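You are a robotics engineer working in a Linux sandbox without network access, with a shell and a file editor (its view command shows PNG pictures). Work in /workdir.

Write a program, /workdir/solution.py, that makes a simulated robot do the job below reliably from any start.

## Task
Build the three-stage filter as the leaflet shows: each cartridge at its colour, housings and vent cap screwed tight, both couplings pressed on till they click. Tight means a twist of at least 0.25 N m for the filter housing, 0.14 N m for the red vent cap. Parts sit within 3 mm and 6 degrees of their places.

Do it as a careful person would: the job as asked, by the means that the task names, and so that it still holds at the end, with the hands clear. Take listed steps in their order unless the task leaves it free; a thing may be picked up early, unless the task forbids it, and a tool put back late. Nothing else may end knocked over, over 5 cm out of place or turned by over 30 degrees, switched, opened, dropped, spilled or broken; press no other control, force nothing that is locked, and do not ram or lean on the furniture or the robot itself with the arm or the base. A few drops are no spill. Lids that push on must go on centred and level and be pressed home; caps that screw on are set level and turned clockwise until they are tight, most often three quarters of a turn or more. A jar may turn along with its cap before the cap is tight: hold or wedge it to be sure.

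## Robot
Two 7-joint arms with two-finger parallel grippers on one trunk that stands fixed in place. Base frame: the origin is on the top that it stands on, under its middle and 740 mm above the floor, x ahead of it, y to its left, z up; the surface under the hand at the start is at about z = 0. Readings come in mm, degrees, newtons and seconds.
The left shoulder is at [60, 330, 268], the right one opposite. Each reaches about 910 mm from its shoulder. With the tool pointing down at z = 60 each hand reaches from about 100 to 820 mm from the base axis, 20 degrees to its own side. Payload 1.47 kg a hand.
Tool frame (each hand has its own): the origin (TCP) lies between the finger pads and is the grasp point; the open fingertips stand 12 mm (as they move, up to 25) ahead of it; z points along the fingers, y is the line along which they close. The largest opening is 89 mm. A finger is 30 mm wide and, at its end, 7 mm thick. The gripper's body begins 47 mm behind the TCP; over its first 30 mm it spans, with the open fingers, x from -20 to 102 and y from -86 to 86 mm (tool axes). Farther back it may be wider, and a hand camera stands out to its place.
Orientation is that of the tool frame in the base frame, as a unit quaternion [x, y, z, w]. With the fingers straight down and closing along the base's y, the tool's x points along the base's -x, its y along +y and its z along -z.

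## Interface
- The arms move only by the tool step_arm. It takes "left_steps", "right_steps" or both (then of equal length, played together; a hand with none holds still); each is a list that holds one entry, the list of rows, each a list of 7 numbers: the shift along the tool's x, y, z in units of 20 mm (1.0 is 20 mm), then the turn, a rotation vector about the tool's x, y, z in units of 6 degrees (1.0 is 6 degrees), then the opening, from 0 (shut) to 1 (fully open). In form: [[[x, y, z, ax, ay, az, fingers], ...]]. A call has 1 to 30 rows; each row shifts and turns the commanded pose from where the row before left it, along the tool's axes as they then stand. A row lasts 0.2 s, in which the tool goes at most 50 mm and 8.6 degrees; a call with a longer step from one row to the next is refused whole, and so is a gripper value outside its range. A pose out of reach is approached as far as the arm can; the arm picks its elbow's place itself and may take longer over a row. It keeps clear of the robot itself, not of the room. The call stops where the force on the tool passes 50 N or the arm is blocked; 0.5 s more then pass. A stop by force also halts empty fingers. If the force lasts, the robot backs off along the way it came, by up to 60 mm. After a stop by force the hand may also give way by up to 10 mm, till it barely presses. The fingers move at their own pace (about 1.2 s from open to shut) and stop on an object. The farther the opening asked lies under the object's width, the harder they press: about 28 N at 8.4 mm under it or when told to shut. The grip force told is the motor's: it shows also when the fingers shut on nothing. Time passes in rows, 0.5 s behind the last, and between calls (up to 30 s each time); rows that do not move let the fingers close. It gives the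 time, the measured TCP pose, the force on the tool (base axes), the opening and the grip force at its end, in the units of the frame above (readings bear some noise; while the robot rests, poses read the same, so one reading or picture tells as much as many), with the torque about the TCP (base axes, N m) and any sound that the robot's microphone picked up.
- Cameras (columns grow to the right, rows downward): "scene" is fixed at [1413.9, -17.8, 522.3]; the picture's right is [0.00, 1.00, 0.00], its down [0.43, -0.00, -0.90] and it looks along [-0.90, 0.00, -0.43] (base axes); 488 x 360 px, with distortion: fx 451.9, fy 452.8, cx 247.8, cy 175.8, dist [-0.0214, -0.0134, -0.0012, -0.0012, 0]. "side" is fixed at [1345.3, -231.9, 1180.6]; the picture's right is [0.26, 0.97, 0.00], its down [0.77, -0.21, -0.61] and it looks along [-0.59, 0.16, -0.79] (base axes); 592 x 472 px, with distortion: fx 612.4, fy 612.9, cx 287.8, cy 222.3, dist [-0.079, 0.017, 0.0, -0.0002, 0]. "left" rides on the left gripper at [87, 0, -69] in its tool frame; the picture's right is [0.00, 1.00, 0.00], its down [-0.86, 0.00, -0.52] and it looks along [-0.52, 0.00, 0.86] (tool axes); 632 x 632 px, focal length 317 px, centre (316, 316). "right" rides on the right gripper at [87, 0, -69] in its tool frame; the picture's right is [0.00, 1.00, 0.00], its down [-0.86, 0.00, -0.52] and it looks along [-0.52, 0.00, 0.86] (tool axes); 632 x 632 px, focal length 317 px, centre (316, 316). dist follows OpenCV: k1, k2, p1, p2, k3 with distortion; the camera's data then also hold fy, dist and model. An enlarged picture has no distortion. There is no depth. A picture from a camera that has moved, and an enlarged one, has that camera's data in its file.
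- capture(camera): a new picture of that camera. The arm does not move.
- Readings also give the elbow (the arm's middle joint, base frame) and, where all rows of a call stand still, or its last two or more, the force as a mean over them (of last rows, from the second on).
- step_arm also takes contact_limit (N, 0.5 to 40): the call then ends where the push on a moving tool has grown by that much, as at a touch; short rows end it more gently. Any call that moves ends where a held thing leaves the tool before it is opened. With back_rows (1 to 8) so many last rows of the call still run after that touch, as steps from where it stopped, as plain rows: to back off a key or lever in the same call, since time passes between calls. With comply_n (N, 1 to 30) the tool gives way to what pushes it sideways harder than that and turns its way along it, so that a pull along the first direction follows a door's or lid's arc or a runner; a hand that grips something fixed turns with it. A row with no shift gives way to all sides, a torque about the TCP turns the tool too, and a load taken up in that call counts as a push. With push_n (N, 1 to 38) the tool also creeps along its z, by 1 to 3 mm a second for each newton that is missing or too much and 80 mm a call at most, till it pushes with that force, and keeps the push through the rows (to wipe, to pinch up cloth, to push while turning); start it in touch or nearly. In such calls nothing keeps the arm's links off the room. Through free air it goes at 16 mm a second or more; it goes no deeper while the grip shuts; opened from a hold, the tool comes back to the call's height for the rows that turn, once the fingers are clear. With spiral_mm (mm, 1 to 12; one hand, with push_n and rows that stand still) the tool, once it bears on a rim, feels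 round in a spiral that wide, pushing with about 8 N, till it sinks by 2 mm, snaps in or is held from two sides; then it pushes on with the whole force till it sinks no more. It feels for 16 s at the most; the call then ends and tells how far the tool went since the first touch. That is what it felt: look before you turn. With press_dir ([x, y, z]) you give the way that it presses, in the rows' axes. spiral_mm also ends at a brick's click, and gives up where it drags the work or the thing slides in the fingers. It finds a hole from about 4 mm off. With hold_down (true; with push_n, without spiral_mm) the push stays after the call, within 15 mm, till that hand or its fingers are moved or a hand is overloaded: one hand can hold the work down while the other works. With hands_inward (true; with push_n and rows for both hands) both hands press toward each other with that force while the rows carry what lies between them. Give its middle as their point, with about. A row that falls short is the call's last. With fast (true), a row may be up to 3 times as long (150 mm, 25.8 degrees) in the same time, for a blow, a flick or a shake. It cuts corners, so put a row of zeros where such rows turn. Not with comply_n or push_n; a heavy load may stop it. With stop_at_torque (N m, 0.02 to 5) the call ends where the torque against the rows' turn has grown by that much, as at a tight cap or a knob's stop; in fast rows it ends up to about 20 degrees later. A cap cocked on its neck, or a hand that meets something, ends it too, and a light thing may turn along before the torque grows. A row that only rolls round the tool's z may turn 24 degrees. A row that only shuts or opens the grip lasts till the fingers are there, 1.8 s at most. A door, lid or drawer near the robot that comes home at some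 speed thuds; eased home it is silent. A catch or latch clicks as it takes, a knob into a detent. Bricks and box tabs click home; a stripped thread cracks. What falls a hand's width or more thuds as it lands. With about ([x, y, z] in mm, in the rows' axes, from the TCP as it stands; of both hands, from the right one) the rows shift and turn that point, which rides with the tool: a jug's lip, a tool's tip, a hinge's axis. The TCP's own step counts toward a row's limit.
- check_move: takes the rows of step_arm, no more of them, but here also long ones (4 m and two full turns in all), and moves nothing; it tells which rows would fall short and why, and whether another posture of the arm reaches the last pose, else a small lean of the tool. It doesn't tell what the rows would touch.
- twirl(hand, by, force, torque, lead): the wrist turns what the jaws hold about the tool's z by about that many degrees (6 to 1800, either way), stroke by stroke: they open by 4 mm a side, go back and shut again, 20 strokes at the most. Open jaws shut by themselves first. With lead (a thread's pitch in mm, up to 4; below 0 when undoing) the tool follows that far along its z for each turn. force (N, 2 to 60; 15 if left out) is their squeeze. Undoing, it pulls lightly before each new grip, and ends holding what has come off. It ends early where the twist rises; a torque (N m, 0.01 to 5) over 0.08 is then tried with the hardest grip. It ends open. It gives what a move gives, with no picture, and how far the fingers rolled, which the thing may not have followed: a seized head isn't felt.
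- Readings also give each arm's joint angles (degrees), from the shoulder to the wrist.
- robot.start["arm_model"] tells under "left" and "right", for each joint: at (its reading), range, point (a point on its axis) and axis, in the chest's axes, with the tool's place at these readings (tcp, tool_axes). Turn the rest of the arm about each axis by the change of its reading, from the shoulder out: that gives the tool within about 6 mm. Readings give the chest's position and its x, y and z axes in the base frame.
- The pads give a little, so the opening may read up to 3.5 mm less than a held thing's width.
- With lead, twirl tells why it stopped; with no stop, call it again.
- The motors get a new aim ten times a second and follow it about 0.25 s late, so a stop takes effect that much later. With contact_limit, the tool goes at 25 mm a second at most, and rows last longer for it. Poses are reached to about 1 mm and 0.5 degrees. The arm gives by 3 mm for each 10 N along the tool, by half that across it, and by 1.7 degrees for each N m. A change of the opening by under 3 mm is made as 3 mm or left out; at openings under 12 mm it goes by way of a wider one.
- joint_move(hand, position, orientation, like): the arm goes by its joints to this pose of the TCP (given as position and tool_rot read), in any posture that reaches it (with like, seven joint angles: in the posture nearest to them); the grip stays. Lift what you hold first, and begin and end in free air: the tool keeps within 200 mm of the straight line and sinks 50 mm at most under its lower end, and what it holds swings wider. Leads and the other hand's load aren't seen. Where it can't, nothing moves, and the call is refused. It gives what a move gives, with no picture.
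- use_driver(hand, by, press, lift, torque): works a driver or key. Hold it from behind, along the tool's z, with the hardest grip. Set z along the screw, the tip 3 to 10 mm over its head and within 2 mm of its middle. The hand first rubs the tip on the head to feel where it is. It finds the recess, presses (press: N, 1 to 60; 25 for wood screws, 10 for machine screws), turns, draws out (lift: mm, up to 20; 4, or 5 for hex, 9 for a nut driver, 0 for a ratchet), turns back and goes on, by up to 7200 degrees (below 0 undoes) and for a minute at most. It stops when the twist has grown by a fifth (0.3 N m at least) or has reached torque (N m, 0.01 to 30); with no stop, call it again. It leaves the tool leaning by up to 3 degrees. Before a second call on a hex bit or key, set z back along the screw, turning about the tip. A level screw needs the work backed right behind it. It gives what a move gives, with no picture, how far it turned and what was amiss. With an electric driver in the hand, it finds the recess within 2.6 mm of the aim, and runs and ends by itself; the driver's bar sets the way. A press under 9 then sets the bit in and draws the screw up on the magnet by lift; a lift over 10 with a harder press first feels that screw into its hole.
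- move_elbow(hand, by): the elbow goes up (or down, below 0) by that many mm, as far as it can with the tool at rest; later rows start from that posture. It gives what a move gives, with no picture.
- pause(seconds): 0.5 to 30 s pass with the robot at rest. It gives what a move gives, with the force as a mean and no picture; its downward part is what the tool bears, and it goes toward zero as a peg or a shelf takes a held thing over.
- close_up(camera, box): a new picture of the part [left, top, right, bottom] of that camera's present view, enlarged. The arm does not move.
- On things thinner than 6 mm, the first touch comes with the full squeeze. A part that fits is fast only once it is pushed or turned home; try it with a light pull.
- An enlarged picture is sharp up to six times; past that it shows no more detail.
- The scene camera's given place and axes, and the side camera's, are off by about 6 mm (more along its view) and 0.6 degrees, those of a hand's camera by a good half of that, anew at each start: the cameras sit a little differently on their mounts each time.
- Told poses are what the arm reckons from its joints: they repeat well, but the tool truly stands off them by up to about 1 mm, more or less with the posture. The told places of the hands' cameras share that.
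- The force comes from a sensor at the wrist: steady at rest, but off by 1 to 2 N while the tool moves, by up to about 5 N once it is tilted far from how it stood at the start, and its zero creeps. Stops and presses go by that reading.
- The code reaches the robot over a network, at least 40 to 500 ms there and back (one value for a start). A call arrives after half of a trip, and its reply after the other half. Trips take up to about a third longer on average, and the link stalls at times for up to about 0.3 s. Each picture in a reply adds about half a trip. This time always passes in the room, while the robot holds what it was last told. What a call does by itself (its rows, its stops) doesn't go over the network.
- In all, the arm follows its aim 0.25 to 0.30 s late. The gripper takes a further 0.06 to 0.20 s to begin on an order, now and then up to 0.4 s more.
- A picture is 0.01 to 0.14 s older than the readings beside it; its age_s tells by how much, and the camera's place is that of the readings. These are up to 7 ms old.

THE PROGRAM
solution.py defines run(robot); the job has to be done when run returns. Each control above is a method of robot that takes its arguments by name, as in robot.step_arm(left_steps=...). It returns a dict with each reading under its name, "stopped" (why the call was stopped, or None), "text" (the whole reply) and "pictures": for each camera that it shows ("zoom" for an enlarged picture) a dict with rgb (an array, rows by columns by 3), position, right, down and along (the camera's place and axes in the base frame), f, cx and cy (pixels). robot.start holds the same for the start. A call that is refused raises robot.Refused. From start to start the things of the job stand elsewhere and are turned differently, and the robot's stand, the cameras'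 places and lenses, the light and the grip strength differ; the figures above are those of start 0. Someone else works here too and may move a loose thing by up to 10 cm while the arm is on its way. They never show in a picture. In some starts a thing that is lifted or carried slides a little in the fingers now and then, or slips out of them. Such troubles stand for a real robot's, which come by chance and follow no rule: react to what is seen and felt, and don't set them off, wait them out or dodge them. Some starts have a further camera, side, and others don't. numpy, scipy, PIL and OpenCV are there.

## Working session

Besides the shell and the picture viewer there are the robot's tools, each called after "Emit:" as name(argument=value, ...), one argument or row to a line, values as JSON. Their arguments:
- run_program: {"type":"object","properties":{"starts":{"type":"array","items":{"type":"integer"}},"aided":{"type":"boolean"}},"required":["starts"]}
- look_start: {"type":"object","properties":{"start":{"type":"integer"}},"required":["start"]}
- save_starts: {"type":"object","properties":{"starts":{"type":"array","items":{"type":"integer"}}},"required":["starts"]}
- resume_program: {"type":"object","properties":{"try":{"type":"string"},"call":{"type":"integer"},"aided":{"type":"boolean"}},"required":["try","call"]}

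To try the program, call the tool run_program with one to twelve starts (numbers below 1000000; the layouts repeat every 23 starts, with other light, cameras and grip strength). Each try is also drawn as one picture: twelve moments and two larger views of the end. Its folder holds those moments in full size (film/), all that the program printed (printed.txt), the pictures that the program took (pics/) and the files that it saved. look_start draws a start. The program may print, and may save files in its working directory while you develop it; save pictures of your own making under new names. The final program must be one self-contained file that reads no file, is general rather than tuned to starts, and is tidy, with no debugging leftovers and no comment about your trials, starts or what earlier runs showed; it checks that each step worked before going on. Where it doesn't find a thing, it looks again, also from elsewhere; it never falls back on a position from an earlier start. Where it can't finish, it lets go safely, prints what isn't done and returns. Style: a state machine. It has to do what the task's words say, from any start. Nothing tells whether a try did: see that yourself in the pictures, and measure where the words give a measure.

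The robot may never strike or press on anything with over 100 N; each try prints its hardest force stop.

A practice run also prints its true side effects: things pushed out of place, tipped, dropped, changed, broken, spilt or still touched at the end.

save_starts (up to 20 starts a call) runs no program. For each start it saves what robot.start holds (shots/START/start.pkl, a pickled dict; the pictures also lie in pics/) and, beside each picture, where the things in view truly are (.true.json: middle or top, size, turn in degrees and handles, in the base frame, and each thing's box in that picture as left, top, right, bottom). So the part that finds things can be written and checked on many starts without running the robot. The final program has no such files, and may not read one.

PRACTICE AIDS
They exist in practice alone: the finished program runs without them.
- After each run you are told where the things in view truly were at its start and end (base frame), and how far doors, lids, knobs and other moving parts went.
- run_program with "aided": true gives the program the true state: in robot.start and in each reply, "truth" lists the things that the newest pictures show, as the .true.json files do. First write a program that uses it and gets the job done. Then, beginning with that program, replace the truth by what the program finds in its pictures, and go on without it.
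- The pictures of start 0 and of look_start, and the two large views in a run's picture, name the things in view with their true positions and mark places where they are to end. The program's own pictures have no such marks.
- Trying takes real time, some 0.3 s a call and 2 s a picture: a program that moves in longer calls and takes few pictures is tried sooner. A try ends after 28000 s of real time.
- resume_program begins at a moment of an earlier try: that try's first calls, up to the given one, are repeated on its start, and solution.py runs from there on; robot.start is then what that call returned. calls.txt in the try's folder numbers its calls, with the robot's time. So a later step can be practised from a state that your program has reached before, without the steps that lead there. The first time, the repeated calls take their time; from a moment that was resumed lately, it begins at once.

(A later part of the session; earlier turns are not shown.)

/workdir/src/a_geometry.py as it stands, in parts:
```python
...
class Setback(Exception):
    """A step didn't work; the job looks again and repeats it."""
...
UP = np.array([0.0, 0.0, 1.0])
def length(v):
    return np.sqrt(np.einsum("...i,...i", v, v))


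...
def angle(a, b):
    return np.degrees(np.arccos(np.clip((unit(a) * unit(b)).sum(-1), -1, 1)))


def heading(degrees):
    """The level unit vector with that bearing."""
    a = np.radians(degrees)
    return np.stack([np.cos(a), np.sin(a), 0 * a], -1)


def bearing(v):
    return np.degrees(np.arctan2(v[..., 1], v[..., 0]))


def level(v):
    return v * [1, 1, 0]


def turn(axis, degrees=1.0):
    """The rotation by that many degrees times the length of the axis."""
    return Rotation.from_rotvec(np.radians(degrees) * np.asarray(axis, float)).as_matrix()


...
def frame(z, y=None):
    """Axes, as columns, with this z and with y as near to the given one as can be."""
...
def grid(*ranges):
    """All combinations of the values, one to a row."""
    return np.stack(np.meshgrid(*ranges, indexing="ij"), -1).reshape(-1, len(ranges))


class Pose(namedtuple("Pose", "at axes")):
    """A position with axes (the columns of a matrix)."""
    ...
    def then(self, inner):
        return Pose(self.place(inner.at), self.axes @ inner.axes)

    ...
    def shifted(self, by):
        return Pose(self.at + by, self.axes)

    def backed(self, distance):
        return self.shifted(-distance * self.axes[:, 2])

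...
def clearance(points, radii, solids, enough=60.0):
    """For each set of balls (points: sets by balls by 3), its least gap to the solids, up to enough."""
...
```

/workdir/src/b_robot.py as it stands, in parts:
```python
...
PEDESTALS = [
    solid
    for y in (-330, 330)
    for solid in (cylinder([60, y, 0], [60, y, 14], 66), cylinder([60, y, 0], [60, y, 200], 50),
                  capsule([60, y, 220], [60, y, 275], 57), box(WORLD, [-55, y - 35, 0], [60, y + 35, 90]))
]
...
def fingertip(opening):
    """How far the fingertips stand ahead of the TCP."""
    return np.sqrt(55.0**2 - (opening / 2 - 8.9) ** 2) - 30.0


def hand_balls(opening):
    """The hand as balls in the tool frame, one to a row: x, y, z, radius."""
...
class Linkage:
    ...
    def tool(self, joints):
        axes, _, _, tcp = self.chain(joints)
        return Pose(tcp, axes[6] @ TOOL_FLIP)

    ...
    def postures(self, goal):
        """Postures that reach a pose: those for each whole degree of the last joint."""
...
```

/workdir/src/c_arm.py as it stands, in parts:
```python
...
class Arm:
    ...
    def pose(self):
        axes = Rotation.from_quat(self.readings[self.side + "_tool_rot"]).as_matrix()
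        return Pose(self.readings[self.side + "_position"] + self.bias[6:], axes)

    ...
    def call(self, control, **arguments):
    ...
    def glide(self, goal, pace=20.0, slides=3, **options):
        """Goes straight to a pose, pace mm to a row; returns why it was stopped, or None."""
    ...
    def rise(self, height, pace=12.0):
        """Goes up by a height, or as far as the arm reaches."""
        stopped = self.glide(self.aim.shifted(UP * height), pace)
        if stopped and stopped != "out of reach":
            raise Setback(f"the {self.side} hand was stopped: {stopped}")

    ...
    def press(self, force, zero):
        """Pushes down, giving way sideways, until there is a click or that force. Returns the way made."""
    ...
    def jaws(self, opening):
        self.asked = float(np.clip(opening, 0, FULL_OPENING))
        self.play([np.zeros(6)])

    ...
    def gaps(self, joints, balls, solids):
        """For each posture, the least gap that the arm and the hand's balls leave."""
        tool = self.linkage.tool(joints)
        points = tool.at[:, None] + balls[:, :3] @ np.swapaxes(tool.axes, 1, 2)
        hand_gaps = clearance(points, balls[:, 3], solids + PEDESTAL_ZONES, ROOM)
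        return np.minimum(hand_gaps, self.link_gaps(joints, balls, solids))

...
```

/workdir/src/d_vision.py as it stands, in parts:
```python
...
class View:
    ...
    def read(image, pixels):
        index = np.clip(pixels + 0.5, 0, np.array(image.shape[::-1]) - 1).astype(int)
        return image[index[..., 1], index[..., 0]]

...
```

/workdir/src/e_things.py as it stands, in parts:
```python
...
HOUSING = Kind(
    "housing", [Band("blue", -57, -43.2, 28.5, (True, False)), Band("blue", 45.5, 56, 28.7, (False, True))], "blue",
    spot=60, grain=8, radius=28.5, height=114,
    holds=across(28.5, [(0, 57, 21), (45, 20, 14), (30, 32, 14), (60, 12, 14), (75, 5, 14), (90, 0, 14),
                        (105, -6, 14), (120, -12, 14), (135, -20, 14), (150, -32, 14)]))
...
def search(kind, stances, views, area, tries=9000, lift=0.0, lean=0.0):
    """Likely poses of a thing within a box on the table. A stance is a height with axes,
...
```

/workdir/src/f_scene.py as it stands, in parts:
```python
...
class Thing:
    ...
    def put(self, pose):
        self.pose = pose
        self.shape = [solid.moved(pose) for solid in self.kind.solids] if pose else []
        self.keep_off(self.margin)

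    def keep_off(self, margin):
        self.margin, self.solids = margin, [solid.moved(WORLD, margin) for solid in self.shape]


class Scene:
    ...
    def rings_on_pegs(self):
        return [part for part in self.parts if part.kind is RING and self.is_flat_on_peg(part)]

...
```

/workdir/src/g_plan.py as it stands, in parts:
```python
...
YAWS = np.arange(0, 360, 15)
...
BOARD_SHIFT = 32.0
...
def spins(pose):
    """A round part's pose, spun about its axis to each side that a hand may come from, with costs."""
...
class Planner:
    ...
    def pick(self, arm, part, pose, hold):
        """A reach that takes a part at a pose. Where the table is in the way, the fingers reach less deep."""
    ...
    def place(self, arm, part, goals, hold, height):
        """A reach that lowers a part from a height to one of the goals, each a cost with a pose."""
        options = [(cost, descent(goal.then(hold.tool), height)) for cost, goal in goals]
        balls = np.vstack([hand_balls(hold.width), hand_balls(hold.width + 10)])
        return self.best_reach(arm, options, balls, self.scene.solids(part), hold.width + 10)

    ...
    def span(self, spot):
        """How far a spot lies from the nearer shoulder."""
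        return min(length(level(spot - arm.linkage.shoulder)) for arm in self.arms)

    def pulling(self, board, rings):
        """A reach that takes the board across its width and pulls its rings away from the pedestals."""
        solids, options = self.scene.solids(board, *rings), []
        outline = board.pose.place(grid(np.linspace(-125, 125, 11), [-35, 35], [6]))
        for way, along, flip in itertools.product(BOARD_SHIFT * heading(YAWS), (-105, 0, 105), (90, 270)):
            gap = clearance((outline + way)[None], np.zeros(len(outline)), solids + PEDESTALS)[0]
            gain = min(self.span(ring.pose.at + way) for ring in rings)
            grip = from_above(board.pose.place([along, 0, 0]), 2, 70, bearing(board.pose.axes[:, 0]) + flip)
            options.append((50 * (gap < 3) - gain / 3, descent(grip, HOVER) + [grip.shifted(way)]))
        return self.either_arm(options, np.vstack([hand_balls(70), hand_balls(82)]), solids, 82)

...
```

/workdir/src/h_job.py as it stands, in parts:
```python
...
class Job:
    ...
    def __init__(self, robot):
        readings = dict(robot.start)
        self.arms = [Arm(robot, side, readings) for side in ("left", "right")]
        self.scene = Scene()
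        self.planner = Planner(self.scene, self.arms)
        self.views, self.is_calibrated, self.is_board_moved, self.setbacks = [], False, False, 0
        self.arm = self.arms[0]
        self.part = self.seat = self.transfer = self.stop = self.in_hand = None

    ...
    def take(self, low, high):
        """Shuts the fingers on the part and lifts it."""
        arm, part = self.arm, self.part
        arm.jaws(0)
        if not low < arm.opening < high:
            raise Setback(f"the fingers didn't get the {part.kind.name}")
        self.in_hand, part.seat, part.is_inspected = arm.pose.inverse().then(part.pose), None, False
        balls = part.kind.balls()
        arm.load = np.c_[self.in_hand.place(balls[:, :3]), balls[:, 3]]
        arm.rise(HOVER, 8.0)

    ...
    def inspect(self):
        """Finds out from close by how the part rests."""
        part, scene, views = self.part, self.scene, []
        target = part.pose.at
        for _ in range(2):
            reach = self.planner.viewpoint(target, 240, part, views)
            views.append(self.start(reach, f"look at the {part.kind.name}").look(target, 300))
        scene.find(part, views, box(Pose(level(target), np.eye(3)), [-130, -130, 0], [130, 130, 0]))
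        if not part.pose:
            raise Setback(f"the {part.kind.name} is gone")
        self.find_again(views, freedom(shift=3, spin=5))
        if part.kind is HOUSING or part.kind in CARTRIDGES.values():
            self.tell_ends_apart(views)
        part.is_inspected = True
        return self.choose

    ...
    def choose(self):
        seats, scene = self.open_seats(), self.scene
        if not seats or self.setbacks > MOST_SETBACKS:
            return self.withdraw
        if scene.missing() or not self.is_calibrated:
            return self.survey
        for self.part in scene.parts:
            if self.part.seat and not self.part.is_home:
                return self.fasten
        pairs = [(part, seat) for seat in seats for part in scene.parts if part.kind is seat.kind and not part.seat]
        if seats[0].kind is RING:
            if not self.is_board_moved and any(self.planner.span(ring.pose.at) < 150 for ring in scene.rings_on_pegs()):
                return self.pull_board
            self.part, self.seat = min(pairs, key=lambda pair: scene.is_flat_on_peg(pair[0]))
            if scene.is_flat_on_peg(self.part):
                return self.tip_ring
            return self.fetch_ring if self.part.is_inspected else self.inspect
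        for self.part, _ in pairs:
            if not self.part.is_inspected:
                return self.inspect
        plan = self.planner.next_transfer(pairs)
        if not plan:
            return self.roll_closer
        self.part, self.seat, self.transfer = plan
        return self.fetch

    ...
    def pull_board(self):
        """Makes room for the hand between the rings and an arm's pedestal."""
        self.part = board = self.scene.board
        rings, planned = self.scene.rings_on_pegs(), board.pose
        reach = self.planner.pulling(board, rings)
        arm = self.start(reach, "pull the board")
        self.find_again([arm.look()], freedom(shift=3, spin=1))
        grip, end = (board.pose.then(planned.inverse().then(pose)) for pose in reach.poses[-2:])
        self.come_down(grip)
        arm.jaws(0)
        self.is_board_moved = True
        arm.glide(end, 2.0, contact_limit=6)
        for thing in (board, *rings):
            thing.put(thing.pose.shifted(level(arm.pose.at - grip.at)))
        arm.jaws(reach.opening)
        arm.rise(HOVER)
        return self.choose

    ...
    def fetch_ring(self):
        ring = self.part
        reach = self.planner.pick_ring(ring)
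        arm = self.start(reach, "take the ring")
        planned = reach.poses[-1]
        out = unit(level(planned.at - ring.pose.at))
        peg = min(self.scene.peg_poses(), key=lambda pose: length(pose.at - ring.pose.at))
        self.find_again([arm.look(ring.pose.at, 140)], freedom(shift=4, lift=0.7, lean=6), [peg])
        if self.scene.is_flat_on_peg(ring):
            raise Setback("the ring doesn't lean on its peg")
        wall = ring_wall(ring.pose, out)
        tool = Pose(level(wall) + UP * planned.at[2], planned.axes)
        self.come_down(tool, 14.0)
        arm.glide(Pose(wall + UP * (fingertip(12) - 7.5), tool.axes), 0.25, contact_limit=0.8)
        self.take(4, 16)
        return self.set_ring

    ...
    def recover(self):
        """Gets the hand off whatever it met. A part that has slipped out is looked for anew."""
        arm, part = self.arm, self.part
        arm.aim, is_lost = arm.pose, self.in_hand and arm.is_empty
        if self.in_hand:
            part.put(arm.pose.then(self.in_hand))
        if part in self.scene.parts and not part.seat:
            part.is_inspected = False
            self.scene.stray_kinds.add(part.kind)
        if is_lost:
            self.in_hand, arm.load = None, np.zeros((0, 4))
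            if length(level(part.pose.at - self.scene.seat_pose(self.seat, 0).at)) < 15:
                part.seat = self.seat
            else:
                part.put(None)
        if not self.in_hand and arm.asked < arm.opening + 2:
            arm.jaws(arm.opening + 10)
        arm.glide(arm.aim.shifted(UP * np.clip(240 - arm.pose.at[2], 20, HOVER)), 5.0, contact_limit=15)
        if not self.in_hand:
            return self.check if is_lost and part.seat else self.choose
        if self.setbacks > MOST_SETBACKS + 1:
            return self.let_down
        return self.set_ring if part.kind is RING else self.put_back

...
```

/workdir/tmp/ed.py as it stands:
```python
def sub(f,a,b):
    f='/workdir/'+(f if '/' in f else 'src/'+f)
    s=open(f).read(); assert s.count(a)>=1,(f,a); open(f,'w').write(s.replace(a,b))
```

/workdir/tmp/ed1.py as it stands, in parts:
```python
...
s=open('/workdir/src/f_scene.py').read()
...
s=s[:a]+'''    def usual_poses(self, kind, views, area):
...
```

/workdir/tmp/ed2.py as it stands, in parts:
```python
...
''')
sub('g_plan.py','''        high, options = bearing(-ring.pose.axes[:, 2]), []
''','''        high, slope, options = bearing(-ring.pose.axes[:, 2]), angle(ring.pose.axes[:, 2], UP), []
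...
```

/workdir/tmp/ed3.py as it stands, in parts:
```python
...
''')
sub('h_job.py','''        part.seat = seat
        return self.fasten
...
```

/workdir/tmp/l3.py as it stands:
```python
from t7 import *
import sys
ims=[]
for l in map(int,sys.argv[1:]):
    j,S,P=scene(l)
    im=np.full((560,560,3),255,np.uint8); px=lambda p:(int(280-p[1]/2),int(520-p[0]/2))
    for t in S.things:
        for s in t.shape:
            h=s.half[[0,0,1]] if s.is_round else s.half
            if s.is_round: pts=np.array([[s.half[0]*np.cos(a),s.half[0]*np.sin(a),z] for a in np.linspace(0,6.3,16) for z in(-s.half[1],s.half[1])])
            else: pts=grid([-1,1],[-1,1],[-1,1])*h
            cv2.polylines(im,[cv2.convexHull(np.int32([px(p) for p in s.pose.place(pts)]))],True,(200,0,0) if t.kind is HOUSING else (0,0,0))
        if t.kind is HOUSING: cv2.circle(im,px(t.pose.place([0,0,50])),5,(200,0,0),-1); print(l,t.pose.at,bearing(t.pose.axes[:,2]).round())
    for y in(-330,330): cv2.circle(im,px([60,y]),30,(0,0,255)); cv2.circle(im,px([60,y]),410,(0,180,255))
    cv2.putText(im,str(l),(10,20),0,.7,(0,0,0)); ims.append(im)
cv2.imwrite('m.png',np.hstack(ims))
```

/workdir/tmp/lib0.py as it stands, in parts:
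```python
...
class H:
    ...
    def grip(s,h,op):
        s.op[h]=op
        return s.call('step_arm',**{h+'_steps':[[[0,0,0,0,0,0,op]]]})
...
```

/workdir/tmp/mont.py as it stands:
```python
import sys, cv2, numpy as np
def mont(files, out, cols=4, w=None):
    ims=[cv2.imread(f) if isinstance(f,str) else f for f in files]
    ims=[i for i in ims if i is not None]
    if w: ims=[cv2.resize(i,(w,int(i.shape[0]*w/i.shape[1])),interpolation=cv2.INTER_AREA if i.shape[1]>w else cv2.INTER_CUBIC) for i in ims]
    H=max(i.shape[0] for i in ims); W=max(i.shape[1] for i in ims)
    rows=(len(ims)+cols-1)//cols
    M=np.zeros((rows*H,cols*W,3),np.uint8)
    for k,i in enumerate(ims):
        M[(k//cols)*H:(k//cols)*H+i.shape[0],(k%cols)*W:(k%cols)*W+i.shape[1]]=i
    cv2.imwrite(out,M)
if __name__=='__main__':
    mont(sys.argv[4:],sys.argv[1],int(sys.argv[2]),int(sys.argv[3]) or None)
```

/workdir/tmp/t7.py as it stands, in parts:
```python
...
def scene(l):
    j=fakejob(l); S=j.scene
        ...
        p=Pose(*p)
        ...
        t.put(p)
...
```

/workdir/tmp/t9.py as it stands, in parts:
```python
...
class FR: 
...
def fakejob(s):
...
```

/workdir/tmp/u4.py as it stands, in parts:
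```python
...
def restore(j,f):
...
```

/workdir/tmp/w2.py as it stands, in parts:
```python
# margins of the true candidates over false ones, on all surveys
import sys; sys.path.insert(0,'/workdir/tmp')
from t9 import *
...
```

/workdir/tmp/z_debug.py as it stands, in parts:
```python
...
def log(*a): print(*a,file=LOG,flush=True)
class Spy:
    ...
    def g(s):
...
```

```bash
cd /workdir && sed -n '/^fetch call 647/,/^recover/p' runs/059_start80/log.txt | cut -c1-150;  sed -n '/^choose call 7[0-9][0-9]/,/^recover call 8[4-9]/p' runs/059_start80/log.txt | grep -v joint_move | cut -c1-150 | head -75; echo; grep -A40 "^press_coupling.*green" runs/059_start94/log.txt | grep -v joint_move| cut -c1-130 | head -40
```

```text
fetch call 647 t=1572 cpu=84 wall=1323 blue coupling
    #648 joint_move right [ 40. -25.   0.  65.   0.  90.   0.] [ 307. -123.  768.]
    #649 joint_move left [ 66.  12.   1. 114.   5.  80. -58.] [196. -40. 150.]
    #650 joint_move left [ 61.  -6.   3. 140.   7.  66.  13.] [176.  40. 127.]
    #651 step_arm left [175.4  39.8 127.1] F [0.6 0.6 0.3] o 41.2  
  052_fetch blue coupling ok=True sc=0.50 at [179.2  36.6  12.5] tilt 90.0 moved [0.2 0.4 0. ] 2.0 err [-0.8  0.6 -0.5] ttilt 90
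    #655 step_arm left [176.6  40.1 126.9] F [0.7 1.  0.4] o 41.2  
    #656 step_arm left [176.8  40.7  40.5] F [0.6 0.8 0.5] o 41.2  
    #657 step_arm left [176.8  40.3  32. ] F [0.8 0.7 0.1] o 41.2  
    #658 step_arm left [176.8  40.3  32.2] F [0.7 0.6 0.2] o 24.8  
    #659 step_arm left [177.   40.3  77.8] F [0.6 0.8 0.3] o 0.0 stopped in row 6 (left hand): the held thing left the tool; the commanded pose is now
SETBACK what the left hand held has slipped out
recover call 659 t=1596 cpu=85 wall=1338 blue coupling
choose call 720 t=1709 cpu=104 wall=1432 
  plan blue coupling left slant 50 stop None 1s
fetch call 720 t=1709 cpu=105 wall=1433 blue coupling
    #725 step_arm left [176.3  53.7 126.5] F [0.9 0.7 0.1] o 40.9  
  055_fetch blue coupling ok=True sc=0.49 at [177.   53.1  12.5] tilt 90.0 moved [-0.4 -0.   0. ] 1.2 err [-1.   0.1 -0.5] ttilt 90
    #729 step_arm left [176.8  54.6 126.4] F [0.8 0.9 0.4] o 40.9  
    #730 step_arm left [177.3  54.2  39.8] F [0.7 0.7 0.1] o 40.9  
    #731 step_arm left [177.4  53.9  31.7] F [ 0.4  0.5 -0.1] o 40.9  
    #732 step_arm left [177.4  53.9  31.7] F [ 0.3  0.7 -0.3] o 24.5  
    #733 step_arm left [177.2  54.4 127.3] F [ 0.7  1.  -0.1] o 23.9  
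set_on_seat call 733 t=1736 cpu=105 wall=1454 blue coupling
  056_set_on_seat blue coupling sc=0.22>0.22 at [248.9  27.6 118.5] tilt 0.2 moved [0. 0. 0.] 0.0 err [-5.1 -6.4 -0.5] ttilt 4
    #739 step_arm left [240.7  12.2 108.7] F [1.1 0.8 0.3] o 23.9  
    #740 step_arm left [240.7  11.8  92.5] F [1.1 0.7 0.1] o 23.9  
    #741 step_arm left [240.8  11.8  76.9] F [0.9 0.6 0.9] o 23.9 stopped in row 16 (left hand): the force on the tool changed by as much as was asked
    #742 step_arm left [239.2   9.7  71.3] F [1.  1.  1.6] o 23.9 stopped in row 2 (left hand): it sank and bears again, or is held from two sides; th
    #743 step_arm left [239.2   9.6  71.1] F [0.3 2.2 6. ] o 23.9  
    #744 step_arm left [239.2   9.4  70.8] F [-0.1  2.5  8.4] o 23.9  
    #745 step_arm left [239.    9.5  70.8] F [-1.1  1.8 11.1] o 23.9  
    #746 step_arm left [238.8   9.4  70.6] F [ 0.2  1.7 13. ] o 23.9  
    #747 step_arm left [238.8   9.6  70.8] F [ 2.4 -0.9  3.1] o 23.9  
    #748 step_arm left [238.8   9.8  71.2] F [ 2.8 -1.5  1.1] o 23.9  
    #749 step_arm left [239.2   9.6  71.3] F [ 0.9 -1.9  0.6] o 23.9  
    #750 step_arm left [239.2   9.6  71.5] F [0.9 0.  0.8] o 23.9  
    #751 step_arm left [239.2   9.6  71.4] F [0.8 0.6 0.1] o 34.4  
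    #752 step_arm left [239.    9.7 116.3] F [0.8 0.5 0.4] o 34.4  
press_coupling call 752 t=1771 cpu=106 wall=1497 blue coupling
    #755 step_arm left [249.2  28.3 140.5] F [0.3 0.9 0.2] o 38.3  
    #757 step_arm left [250.3  28.  140.2] F [ 0.6  0.9 -0.1] o 38.3  
    #758 step_arm left [249.9  28.6  88. ] F [0.5 0.6 0.4] o 38.3  
    #759 step_arm left [250.5  28.3  80.2] F [0.6 0.7 0.1] o 38.3  
    #760 step_arm left [250.5  28.3  80.2] F [0.7 0.7 0.2] o 0.0  
    #761 step_arm left [250.4  28.1  79.4] F [-0.4  2.   3.4] o 0.0  
    #762 step_arm left [250.4  28.1  79.4] F [-0.7  2.6  5.5] o 0.0  
    #763 step_arm left [250.3  28.2  79.4] F [-0.6  2.3  8.5] o 0.0  
    #764 step_arm left [250.3  28.2  79.4] F [-1.3  3.1 11. ] o 0.0  
    #765 step_arm left [250.3  28.2  79.4] F [-0.6  5.  15.2] o 0.0  
    #766 step_arm left [249.9  29.2  79.3] F [ 1.2 -0.8  3.2] o 0.0  
    #767 step_arm left [249.6  29.7  79.5] F [ 0.7 -0.4  2.3] o 0.0  
    #768 step_arm left [248.9  30.6  78.6] F [0.4 0.7 0. ] o 38.0  
    #769 step_arm left [250.9  28.6  98. ] F [0.7 0.7 0.1] o 38.0  
    #770 step_arm left [250.6  28.6  98.1] F [0.4 0.7 0. ] o 38.0  
    #771 step_arm left [250.6  28.6  98.1] F [0.4 0.7 0.1] o 0.0  
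    #772 step_arm left [250.8  28.4  96.8] F [0.5 0.5 0.1] o 0.0  
    #773 step_arm left [250.7  28.6  94.9] F [ 0.6  0.9 -0.2] o 0.0  
    #774 step_arm left [250.6  28.5  93.9] F [ 0.4  0.5 -0.1] o 0.0  
    #775 step_arm left [249.7  28.5  91.3] F [0.6 0.6 0. ] o 0.0  
    #776 step_arm left [250.3  28.2  90.1] F [ 0.6  0.6 -0.1] o 0.0  
    #777 step_arm left [250.2  28.3  88. ] F [0.6 0.5 0. ] o 0.0  
    #778 step_arm left [250.1  28.4  87. ] F [0.8 0.6 0. ] o 0.0  
    #779 step_arm left [250.2  28.3  85. ] F [ 0.8  1.  -0.1] o 0.0  
    #780 step_arm left [250.2  28.4  83.9] F [0.5 0.7 0.2] o 0.0  
    #781 step_arm left [250.2  28.4  83.8] F [0.4 0.7 0.2] o 38.0  
    #782 step_arm left [250.8  28.8 179. ] F [0.8 0.6 0.3] o 38.0  
check call 782 t=1814 cpu=106 wall=1526 blue coupling
    #784 step_arm left [269.8  27.5 189.9] F [ 0.1  0.2 -0.1] o 88.7  
  057_check blue coupling ok=False sc=0.07 at [249.4  27.9  62.5] tilt 0.0 moved [0. 0. 0.] 0.0 err [-33.6 -42.1  16.5] ttilt 90
  058_check blue coupling ok=False sc=0.17 at [249.4  27.9  62.5] tilt 0.0 moved [0. 0. 0.] 0.0 err [-33.6 -42.1  16.5] ttilt 90
SETBACK the blue coupling isn't on its seat
recover call 789 t=1824 cpu=107 wall=1535 blue coupling
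    #790 step_arm left [235.2  13.2 189.4] F [0.5 0.4 0.2] o 88.7  
    #791 step_arm left [234.6  13.5 241.3] F [0.7 0.5 0.1] o 88.7  
choose call 791 t=1829 cpu=107 wall=1538 
survey call 791 t=1829 cpu=107 wall=1538 blue coupling
  manifold [449.4  39.9   0. ] -0.01 [[-2.13, -3.29, -5.54, -0.02, 0.32, -0.0, -0.86, -0.34, -0.22], [0.74, 3.34, 4.55, -0.35, 0.09, -0.11, 0.84, 0.35
look_further call 817 t=1862 cpu=120 wall=1577 blue coupling
choose call 817 t=1862 cpu=120 wall=1577 
inspect call 817 t=1862 cpu=120 wall=1577 blue coupling
  059_inspect blue coupling ok=True sc=0.57 at [282.6  70.2  45.7] tilt 88.7 moved [0.  0.1 0. ] 1.0 err [-0.4  0.2 -0.3] ttilt 90
choose call 830 t=1899 cpu=123 wall=1602 
inspect call 830 t=1899 cpu=123 wall=1602 green coupling
  060_inspect green coupling ok=True sc=0.37 at [147.1 -18.5  23.5] tilt 0.0 moved [-0.2  0.2  0. ] 0.0 err [-0.9  0.5 -0.5] ttilt 0
choose call 839 t=1917 cpu=124 wall=1614 
  plan blue coupling left slant 50 stop None 2s
fetch call 839 t=1917 cpu=126 wall=1616 blue coupling

press_coupling call 793 t=1633 cpu=88 wall=1377 green coupling
    #796 step_arm left [300.5  22.3 140.4] F [ 0.1 -0.3 -0.1] o 37.8  
    #798 step_arm left [300.5  22.3 140.4] F [ 0.2 -0.5  0. ] o 37.8  
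    #799 step_arm left [300.8  21.8  82.2] F [ 0.1 -0.3  0.1] o 37.8  
    #800 step_arm left [300.7  22.   74.1] F [-0.1 -0.4 -0.3] o 37.8  
    #801 step_arm left [300.2  21.7  74.1] F [-1.5 -1.6 -0.1] o 25.3  
    #802 step_arm left [300.2  21.7  74.1] F [-1.4  0.   2.5] o 25.3  
    #803 step_arm left [300.2  21.7  74.1] F [-3.   1.6  7.2] o 25.3  
    #804 step_arm left [300.2  21.7  74.1] F [-2.2  2.5 10.9] o 25.3  
    #805 step_arm left [300.2  21.7  74. ] F [-2.5  3.3 12.8] o 25.0  
    #806 step_arm left [300.1  21.8  73.8] F [ 1.4 -1.8  2.4] o 25.0  
    #807 step_arm left [300.1  21.9  73.8] F [ 2.2 -3.4  0.2] o 25.0  
    #808 step_arm left [300.1  21.9  73.8] F [ 0.2 -3.2 -0.1] o 25.0  
    #809 step_arm left [300.2  21.9  73.8] F [ 0.3 -2.9 -0.2] o 25.0  
    #810 step_arm left [300.1  21.8  73.8] F [2.8 0.1 0.1] o 25.0  
    #811 step_arm left [300.1  21.7  73.8] F [0.8 0.1 0.1] o 25.0  
    #812 step_arm left [300.1  21.8  73.7] F [ 0.1 -0.2 -0.2] o 38.1  
    #813 step_arm left [300.9  22.3  92.1] F [ 0.1 -0.1 -0.1] o 38.1  
    #814 step_arm left [300.8  22.   92. ] F [ 0.1 -0.2 -0.7] o 38.1  
    #815 step_arm left [300.7  22.2  91.9] F [-0.4  0.6 -0.5] o 20.8  
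    #816 step_arm left [300.7  22.2  91.9] F [-0.8  1.   2.3] o 20.8  
    #817 step_arm left [300.7  22.1  91.9] F [-2.2  2.4  6.8] o 20.8  
    #818 step_arm left [300.7  22.2  91.9] F [-2.   1.8  8.2] o 20.8  
    #819 step_arm left [300.6  22.1  91.8] F [-1.8  4.2 12.3] o 20.8  
    #820 step_arm left [300.5  22.2  91.8] F [-1.5  3.5 13.4] o 20.8  
    #821 step_arm left [300.6  22.3  91.3] F [-1.8  3.4 16.1] o 20.8  
    #822 step_arm left [300.6  22.3  90.8] F [-2.3  4.  18.3] o 20.8  
    #823 step_arm left [300.5  22.6  88.4] F [-1.2  1.3 15.2] o 20.8  heard: snap 
    #824 step_arm left [300.3  22.9  88.3] F [ 3.8 -5.6  0.9] o 20.8  
    #825 step_arm left [300.3  22.8  88.3] F [ 2.9 -3.   0.5] o 20.8  
    #826 step_arm left [300.3  22.8  88.3] F [ 3.  -3.4  0.3] o 20.8  
    #827 step_arm left [300.5  22.6  88.3] F [ 1.1 -3.   2.2] o 20.8  
    #828 step_arm left [300.5  22.6  88.3] F [ 1.2 -3.3  0.1] o 20.8  
    #829 step_arm left [300.6  22.6  88.3] F [ 1.  -2.6 -0.1] o 20.8  
    #830 step_arm left [300.6  22.6  88.3] F [ 1.1 -2.9 -0.3] o 20.8  
    #831 step_arm left [300.7  22.4  88.3] F [ 0.4 -0.9 -0.1] o 20.8  
    #832 step_arm left [300.7  22.5  88.2] F [ 0.2 -0.3 -0.3] o 37.8  
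    #833 step_arm left [300.   22.7 183.5] F [ 0.3 -0.4 -0.4] o 37.8  
choose call 833 t=1677 cpu=89 wall=1415 
```

```bash
cd /workdir && python3 - <<'E'
import glob,re
for f in sorted(glob.glob('runs/05[6-9]_*/log.txt')):
    t=open(f).read(); out=[]
    for m in re.finditer(r'^fetch_ring call.*?(?=^[a-z_]+ call)',t,re.S|re.M):
        L=[l for l in m.group(0).splitlines() if 'step_arm' in l]
        k=[i for i,l in enumerate(L) if float(re.search(r' o ([\d.]+)',l).group(1))<17]
        if not k: continue
        z=lambda l:float(re.search(r'\[(.*?)\]',l).group(1).split()[2])
        i=k[0]; out.append(f"{z(L[i-2]):.1f}>{z(L[i-1]):.1f}{'s' if 'stopped' in L[i-1] else ''}/{re.search(r' o ([0-9.]+)',L[i]).group(1)}")
    print(f[5:16],*out)
E
```

```text
056_start55 50.5>47.3s/11.7 51.3>47.4s/12.1 51.2>47.2s/12.1
056_start56 51.4>47.5s/12.0 50.7>47.6s/12.0 51.0>47.5s/12.0
056_start58 50.8>46.8s/12.0 50.2>47.0s/12.0 50.8>46.7s/12.0
056_start59 51.2>47.0s/11.7 51.6>47.1s/12.1 51.6>47.1s/12.1
056_start62 51.9>47.3s/11.6 51.6>47.1s/12.0 51.7>47.1s/12.0
056_start63
057_start48
057_start63
057_start64 51.9>47.3s/11.5 51.6>47.1s/12.0 52.1>47.1s/12.0
057_start66 51.3>47.7s/11.1 51.6>47.3s/11.9 50.7>47.4s/11.9
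057_start67 52.4>47.3s/11.6 51.6>47.6s/12.0 52.0>47.2s/12.0
057_start68 51.6>47.0s/11.9 51.8>47.5s/11.9 51.6>47.2s/11.9
058_start70 50.4>46.9s/12.1 50.8>46.9s/11.7 50.6>47.0s/12.1
058_start71 50.6>47.0s/11.5 50.7>47.9s/12.0 50.7>47.6s/11.5
058_start73 51.6>47.0s/11.9 51.9>47.1s/11.9 51.7>47.2s/11.6
058_start74 52.3>47.2s/12.0 51.2>47.2s/12.0 51.3>47.2s/12.0
058_start75 53.1>48.0s/12.0 52.3>47.8s/11.7 52.8>47.8s/12.0
058_start86 51.8>47.2s/11.5 51.8>47.3s/12.0 52.5>47.3s/12.0
059_start72 51.4>46.8s/11.9 51.4>47.2s/11.9 51.7>47.0s/11.9
059_start77 50.4>47.5s/12.0 50.4>49.9s/0.0 49.4>48.6s/12.0 50.3>46.9s/12.0
059_start80 49.5>46.6s/11.5 50.7>46.5s/12.1 49.9>46.6s/12.1
059_start84 50.8>47.4s/11.6 78.9>75.9s/7.1 51.1>47.2s/11.9 51.0>48.1s/0.0
059_start88 51.3>47.2s/12.0 52.3>47.1s/11.5 51.7>47.1s/12.0
059_start94 50.4>46.4s/12.2 52.0>47.1s/12.2 49.9>46.7s/12.2
```

```bash
cd /workdir && cat > /tmp/e.py <<'E'
import sys; sys.path.insert(0,'/workdir/tmp')
from ed import sub
sub('h_job.py','''        self.views, self.is_calibrated, self.is_board_moved, self.setbacks = [], False, False, 0
''','''        self.views, self.is_calibrated, self.board_leeway, self.setbacks = [], False, BOARD_SHIFT, 0
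''')
sub('h_job.py','''            if not self.is_board_moved and any(self.planner.span(ring.pose.at) < 150 for ring in scene.rings_on_pegs()):
''','''            if self.board_leeway > 8 and any(self.planner.span(ring.pose.at) < 150 for ring in scene.rings_on_pegs()):
''')
sub('h_job.py','''        reach = self.planner.pulling(board, rings)
''','''        reach = self.planner.pulling(board, rings, self.board_leeway)
''')
sub('h_job.py','''        self.is_board_moved = True
        arm.glide(end, 2.0, contact_limit=6)
        for thing in (board, *rings):
            thing.put(thing.pose.shifted(level(arm.pose.at - grip.at)))
''','''        arm.rise(1.5)
        arm.glide(end.shifted(1.5 * UP), 2.0, contact_limit=6)
        shift = level(arm.pose.at - grip.at)
        self.board_leeway -= max(length(shift), 6)
        for thing in (board, *rings):
            thing.put(thing.pose.shifted(shift))
''')
sub('g_plan.py','''    def pulling(self, board, rings):''','''    def pulling(self, board, rings, distance):''')
sub('g_plan.py','''itertools.product(BOARD_SHIFT * heading(YAWS),''','''itertools.product(distance * heading(YAWS),''')
sub('h_job.py','''        arm.glide(Pose(wall + UP * (fingertip(12) - 7.5), tool.axes), 0.25, contact_limit=0.8)
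''','''        for _ in range(2):
            arm.glide(Pose(wall + UP * (fingertip(12) - 7.5), tool.axes), 0.25, contact_limit=0.8)
            if arm.pose.at[2] < tool.at[2] - 2:
                break
''')
sub('h_job.py','''        arm.jaws(0)
        sunk = arm.press(force, zero)
''','''        arm.jaws(0)
        if arm.is_empty:
            raise Setback(f"the fingers didn't get the {self.part.kind.name}")
        sunk = arm.press(force, zero)
''')
sub('h_job.py','''            return self.check if is_lost and part.seat else self.choose
''','''            return self.check if part and part.seat and not part.is_home else self.choose
''')
E
python3 /tmp/e.py; cd tmp; python3 l3.py 3 11; ls ../runs/059_start72/film | head -20; python3 mont.py m2.png 2 700 m.png ../shots/26/pics/*side.png ../shots/26/pics/*scene.png ../shots/3/pics/*side.png 2>&1 | tail -1; ls ../shots/3/pics ../shots/26/pics
```

```text
3 [814.7 -43.7  28.5] 60.0
3 [ 855.5 -178.    28.5] -168.0
3 [889.5 122.6  28.5] 79.0
11 [880.5 -26.   28.5] -74.0
11 [756.7 -29.8  28.5] -25.0
11 [ 798.4 -168.8   28.5] 113.0
00_0s.png
01_37s.png
02_91s.png
03_133s.png
04_193s.png
05_326s.png
06_406s.png
07_564s.png
08_776s.png
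09_994s.png
10_1167s.png
11_1350s.png
../shots/26/pics:
000_left.json
000_left.png
000_left.true.json
000_right.json
000_right.png
000_right.true.json
000_scene.json
000_scene.png
000_scene.true.json
000_side.json
000_side.png
000_side.true.json

../shots/3/pics:
000_left.json
000_left.png
000_left.true.json
000_right.json
000_right.png
000_right.true.json
000_scene.json
000_scene.png
000_scene.true.json
000_side.json
000_side.png
000_side.true.json
```

View /workdir/runs/059_start72/film.png

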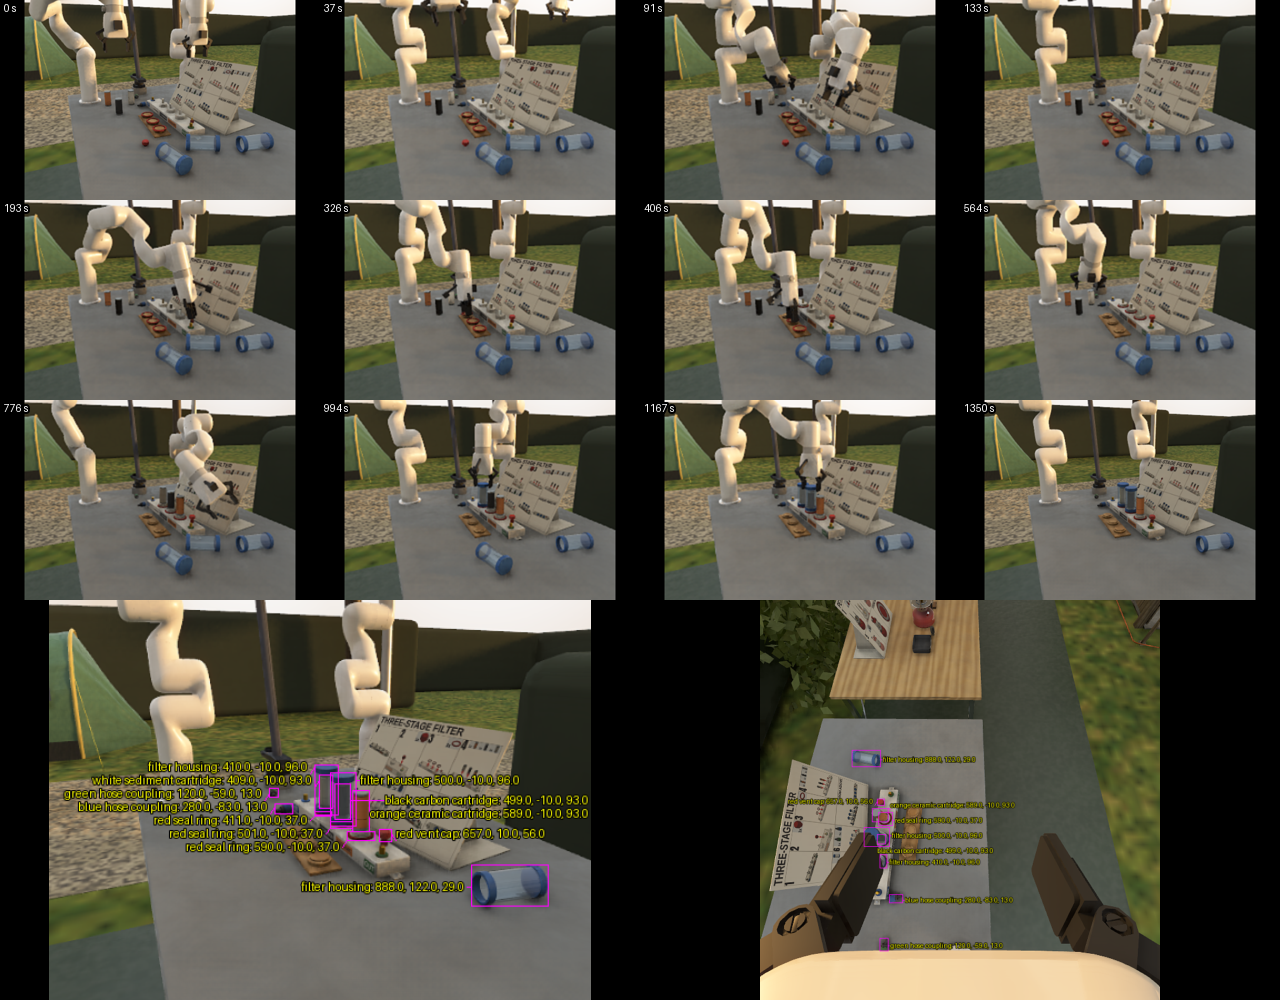

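View /workdir/tmp/m.png

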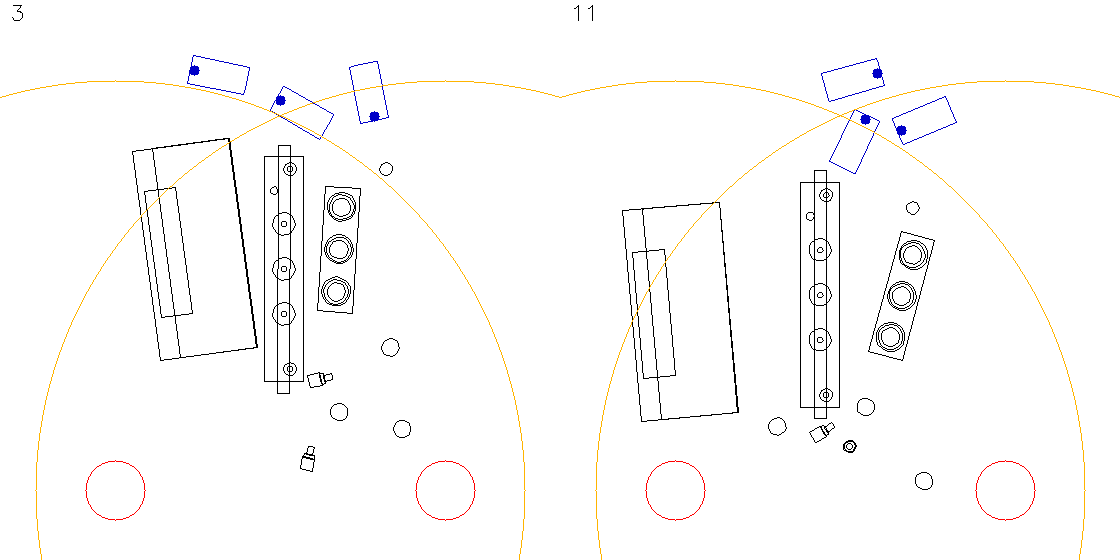

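```bash
cd /workdir/tmp; cat > x5.py <<'E'
from u4 import *
j=fakejob(26); import glob
f=sorted(glob.glob('/workdir/runs/059_start72/state_*.pkl'),key=lambda s:int(s.split('_')[-1][:-4]))[-1]; restore(j,f); print(f)
S=j.scene; S.leaflet.keep_off(0); H=[p for p in S.parts if p.kind is HOUSING and not p.seat][0]; print(H.pose.at,H.pose.axes[:,2].round(2),S.leaflet.pose.at,bearing(S.leaflet.pose.axes[:,0]))
solids=S.solids(H); ax=H.pose.axes[:,2]; back=np.cross(UP,ax); back*=-np.sign(back[0])
balls=hand_balls(0)
def best(arm,tip):
    out=(-999,)
    for tilt in range(30,86,8):
      for dy in (-20,-10,0,10,20):
        z=turn(np.cross(UP,heading(bearing(tip-arm.linkage.shoulder)+dy)),-tilt)@-UP
        for roll in range(0,360,45):
            R=frame(z,np.cross(z,UP))@turn(UP,roll); tool=Pose(tip-R@[0,0,24],R); q=arm.linkage.postures(tool)
            if len(q):
                q=q[::3]; g=arm.gaps(q,balls,solids); i=g.argmax()
                if g[i]>out[0]: out=(g[i].round(),tilt,dy,roll,q[i].round())
    return out
for arm in j.arms:
  for along in (-50,0,50):
    for phi in (25,0,-30):
        tip=H.pose.at+along*ax+38*(turn(np.cross(back,UP),phi)@UP)
        print(arm.side,along,phi,tip.round(),best(arm,tip))
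E
python3 x5.py
```

```text
/workdir/runs/059_start72/state_582.pkl
[888.3 121.   28.5] [0.2 1.  0. ] [539.8 170.4   0. ] 7.159709638837757
left -50 25 [894.  69.  63.] (np.float64(-26.0), 70, 20, 315, array([  12.,   73.,   18.,   51., -126.,   30.,  164.]))
left -50 0 [878.  72.  66.] (np.float64(-9.0), 70, 20, 0, array([  16.,   67.,    8.,   59., -124.,   28.,  128.]))
left -50 -30 [860.  76.  61.] (np.float64(1.0), 70, 20, 90, array([  22.,   62.,   -2.,   66., -125.,   26.,   48.]))
left 0 25 [904. 118.  63.] (np.float64(-29.0), 46, 20, 0, array([-168.,  -74., -171.,   42.,  -51.,   28.,   56.]))
left 0 0 [888. 121.  66.] (np.float64(-18.0), 38, 10, 315, array([19., 68., -8., 50., -3., 25., 62.]))
left 0 -30 [870. 125.  61.] (np.float64(-7.0), 38, 20, 315, array([ 24.,  65., -14.,  58.,  -9.,  24.,  80.]))
left 50 25 [914. 167.  63.] (np.float64(-27.0), 62, -10, 315, array([ 163.,  -89., -126.,   47.,  -99.,    5.,   82.]))
left 50 0 [898. 170.  66.] (np.float64(-27.0), 38, 20, 225, array([ 19.,  71., -14.,  45.,  -7.,  30., 168.]))
left 50 -30 [880. 174.  61.] (np.float64(-8.0), 78, -20, 315, array([ -25.,  104.,  102.,   50.,  104.,  -14., -168.]))
right -50 25 [894.  69.  63.] (-999,)
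right -50 0 [878.  72.  66.] (-999,)
right -50 -30 [860.  76.  61.] (np.float64(15.0), 62, 20, 270, array([  11.,  112.,  131.,   29., -110.,   30., -119.]))
right 0 25 [904. 118.  63.] (-999,)
right 0 0 [888. 121.  66.] (-999,)
right 0 -30 [870. 125.  61.] (-999,)
right 50 25 [914. 167.  63.] (-999,)
right 50 0 [898. 170.  66.] (-999,)
right 50 -30 [880. 174.  61.] (-999,)
```

View /workdir/runs/059_start72/film/11_1350s.png

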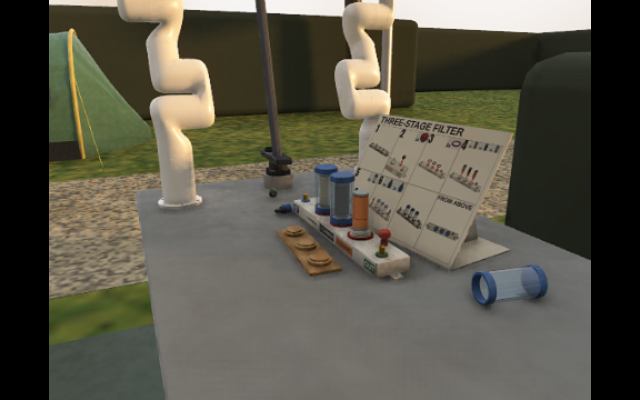

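```bash
cd /workdir/tmp; cat > x6.py <<'E'
from u4 import *
j=fakejob(26); restore(j,'/workdir/runs/059_start72/state_582.pkl')
S=j.scene; P=j.planner; H=[p for p in S.parts if p.kind is HOUSING and not p.seat][0]; L0=S.leaflet.pose; arm=j.arms[0]
S.leaflet.put(None)
picks=[(round(angle(h.tool.axes[:,2],-UP)),P.pick(arm,H,H.pose,h)) for h in HOUSING.holds]
print([(s,round(p.cost,1),round(angle(p.poses[-1].axes[:,2],-UP))) for s,p in picks if p])
# all postures that pick
Q=[]
for h in HOUSING.holds:
    for c,sp in spins(H.pose):
        t=sp.then(h.tool); b=np.vstack([hand_balls(57),hand_balls(65)]); low=(t.place(b[:,:3])[:,2]-b[:,3]).min(); back=np.clip((2-low)/max(-t.axes[2,2],.1),0,h.spare); t=t.backed(back)
        if (t.place(b[:,:3])[:,2]-b[:,3]).min()<1.5: continue
        q=arm.linkage.postures(t)[::4]
        if len(q): Q.append(q)
Q=np.vstack(Q); Q=Q[arm.gaps(Q,hand_balls(60),S.solids(H))>1]; print(len(Q))
def gap(dx,dy,th):
    S.leaflet.put(Pose(L0.at+[dx,dy,0],turn(UP,th)@L0.axes)); S.leaflet.keep_off(0)
    foot=S.leaflet.pose.place(grid(np.linspace(-210,210,15),[-97,97],[5]))
    if clearance(foot[None],np.zeros(len(foot)),S.manifold.shape+PEDESTALS+H.shape)[0]<2: return '  .'
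    return '%3d'%arm.gaps(Q,hand_balls(60),S.leaflet.solids).max()
for th in (-25,-12,0,12,25):
    print('th',th)
    for dx in (45,0,-45,-100,-150): print('%5d'%dx,*[gap(dx,dy,th) for dy in (150,100,45,20,0,-20,-45)])
E
python3 x6.py
```

```text
[]Traceback (most recent call last):
  File "/workdir/tmp/x6.py", line 15, in <module>
    Q=np.vstack(Q); Q=Q[arm.gaps(Q,hand_balls(60),S.solids(H))>1]; print(len(Q))
    return _nx.concatenate(arrs, 0, dtype=dtype, casting=casting)
           ~~~~~~~~~~~~~~~^^^^^^^^^^^^^^^^^^^^^^^^^^^^^^^^^^^^^^^
ValueError: need at least one array to concatenate
```

```bash
cd /workdir/tmp; cat > x6.py <<'E'
from u4 import *
j=fakejob(26); restore(j,'/workdir/runs/059_start72/state_582.pkl')
S=j.scene; P=j.planner; H=[p for p in S.parts if p.kind is HOUSING and not p.seat][0]; L0=S.leaflet.pose; H0=H.pose
ax=H0.axes[:,2]; back=np.cross(UP,ax); back*=-np.sign(back[0])
def picks(arm,pose):
    Q=[np.zeros((0,7))]
    for h in HOUSING.holds:
        for c,sp in spins(pose):
            t=sp.then(h.tool); b=np.vstack([hand_balls(57),hand_balls(65)]); low=(t.place(b[:,:3])[:,2]-b[:,3]).min(); bk=np.clip((2-low)/max(-t.axes[2,2],.1),0,h.spare); t=t.backed(bk)
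            if (t.place(b[:,:3])[:,2]-b[:,3]).min()<1.5: continue
            Q.append(arm.linkage.postures(t)[::4])
    return np.vstack(Q)
def rolls(arm,pose):
    Q=[np.zeros((0,7))]
    for along in (-40,0,40):
        touch=pose.at+along*ax+28.5*turn(np.cross(back,UP),25)@UP
        for tilt,side in itertools.product((40,50,60),(1,-1)):
            axes=frame(turn(np.cross(UP,back),tilt)@-UP,side*ax); Q.append(arm.linkage.postures(Pose(touch-axes@[-15*np.sign(axes[2,0]),0,fingertip(57)],axes))[::4])
    return np.vstack(Q)
def gap(arm,Q,dx,dy,th):
    S.leaflet.put(Pose(L0.at+[dx,dy,0],turn(UP,th)@L0.axes)); S.leaflet.keep_off(0)
    foot=S.leaflet.pose.place(grid(np.linspace(-210,210,15),[-97,97],[5]))
    if clearance(foot[None],np.zeros(len(foot)),S.manifold.shape+PEDESTALS)[0]<2: return '  .'
    return '%3d'%arm.gaps(Q,hand_balls(60),S.leaflet.solids).max()
for name,fn,d in (('roll',rolls,0),('pick',picks,30),('pick',picks,60),('pick',picks,90)):
  for arm in j.arms:
    Q=fn(arm,H0.shifted(d*back)); print(name,d,arm.side,len(Q))
    if len(Q):
        for dx in (45,0,-45,-100): print('%5d'%dx,' | '.join(' '.join(gap(arm,Q,dx,dy,th) for dy in (100,45,20,0,-20)) for th in (-20,-8,0,12,25)))
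E
python3 x6.py
```

```text
roll 0 left 712
   45  30   0 -21 -30   . |  30  14   0 -16 -28 |  30   0  -7 -13   . |  11  -6   .   .   . |  10   .   .   .   .
    0  30  12  -8   .   . |  30  -9 -29 -40 -34 |  12 -33 -37 -38   . | -20 -20   .   .   . | -12   .   .   .   .
  -45  30   4 -16   .   . |  30 -13 -34 -37 -19 |  11 -36 -39 -37   . | -26 -23   .   .   . | -26   .   .   .   .
 -100  30   0  -7   .   . |  30 -13 -13  -3   8 |  16 -30 -16  -9  -6 | -13 -26 -21   .   . | -39   .   .   .   .
roll 0 right 0
pick 30 left 184
   45  18 -18 -34 -32   . |  30   4 -12 -21 -37 |  30  -9 -22 -20   . |   0  -7   .   .   . |   5   .   .   .   .
    0  30   8  -9   .   . |  30  -4 -25 -40 -35 |  17 -23 -23 -24   . | -20  -4   .   .   . |  -1   .   .   .   .
  -45  30  19  -2   .   . |  30  -6 -27 -34 -15 |  19 -25 -23 -28   . | -15 -10   .   .   . | -11   .   .   .   .
 -100  30  10  -6   .   . |  30  -6 -18  -4  10 |  19 -22 -22 -19  -7 |  -6 -12  -8   .   . | -29   .   .   .   .
pick 30 right 0
pick 60 left 442
   45   7 -18 -32 -15   . |  22  -2 -12 -22  -3 |  30  -1  -2 -16   . |  30  20   .   .   . |  30   .   .   .   .
    0  20  -5 -13   .   . |  30   0 -11 -10   5 |  30  20   3 -12   . |  29  19   .   .   . |  28   .   .   .   .
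  -45  30  20   0   .   . |  30  16  13   1  19 |  30  12   5  -2   . |  21  15   .   .   . |  24   .   .   .   .
 -100  30  17   0   .   . |  30  30  15  12  28 |  30  15   5   7  25 |  24  16  14   .   . |  11   .   .   .   .
pick 60 right 0
pick 90 left 792
   45  -2 -10  -3  -4   . |  23  -2   0   0   0 |  30  -2  -2   0   . |  30  21   .   .   . |  30   .   .   .   .
    0  22 -11   1   .   . |  29   0  15  15  14 |  30   6   3  14   . |  30  30   .   .   . |  30   .   .   .   .
  -45  30   9  12   .   . |  30  20  25  30  30 |  30  22  19  30   . |  30  30   .   .   . |  30   .   .   .   .
 -100  30  30  30   .   . |  30  30  30  30  30 |  30  30  30  30  30 |  30  30  30   .   . |  30   .   .   .   .
pick 90 right 66
   45   1  -8  -9 -16   . |  30  -2  -2 -14 -12 |  30   9  -2  -2   . |  30  30   .   .   . |  30   .   .   .   .
    0  25  -6 -11   .   . |  30   0  -2 -14 -12 |  30  13  -2  -2   . |  30  30   .   .   . |  30   .   .   .   .
  -45  30  12   4   .   . |  30  30  15   0 -10 |  30  30  30  19   . |  30  30   .   .   . |  30   .   .   .   .
 -100  30  30  30   .   . |  30  30  30  30  30 |  30  30  30  30  30 |  30  30  30   .   . |  30   .   .   .   .
```

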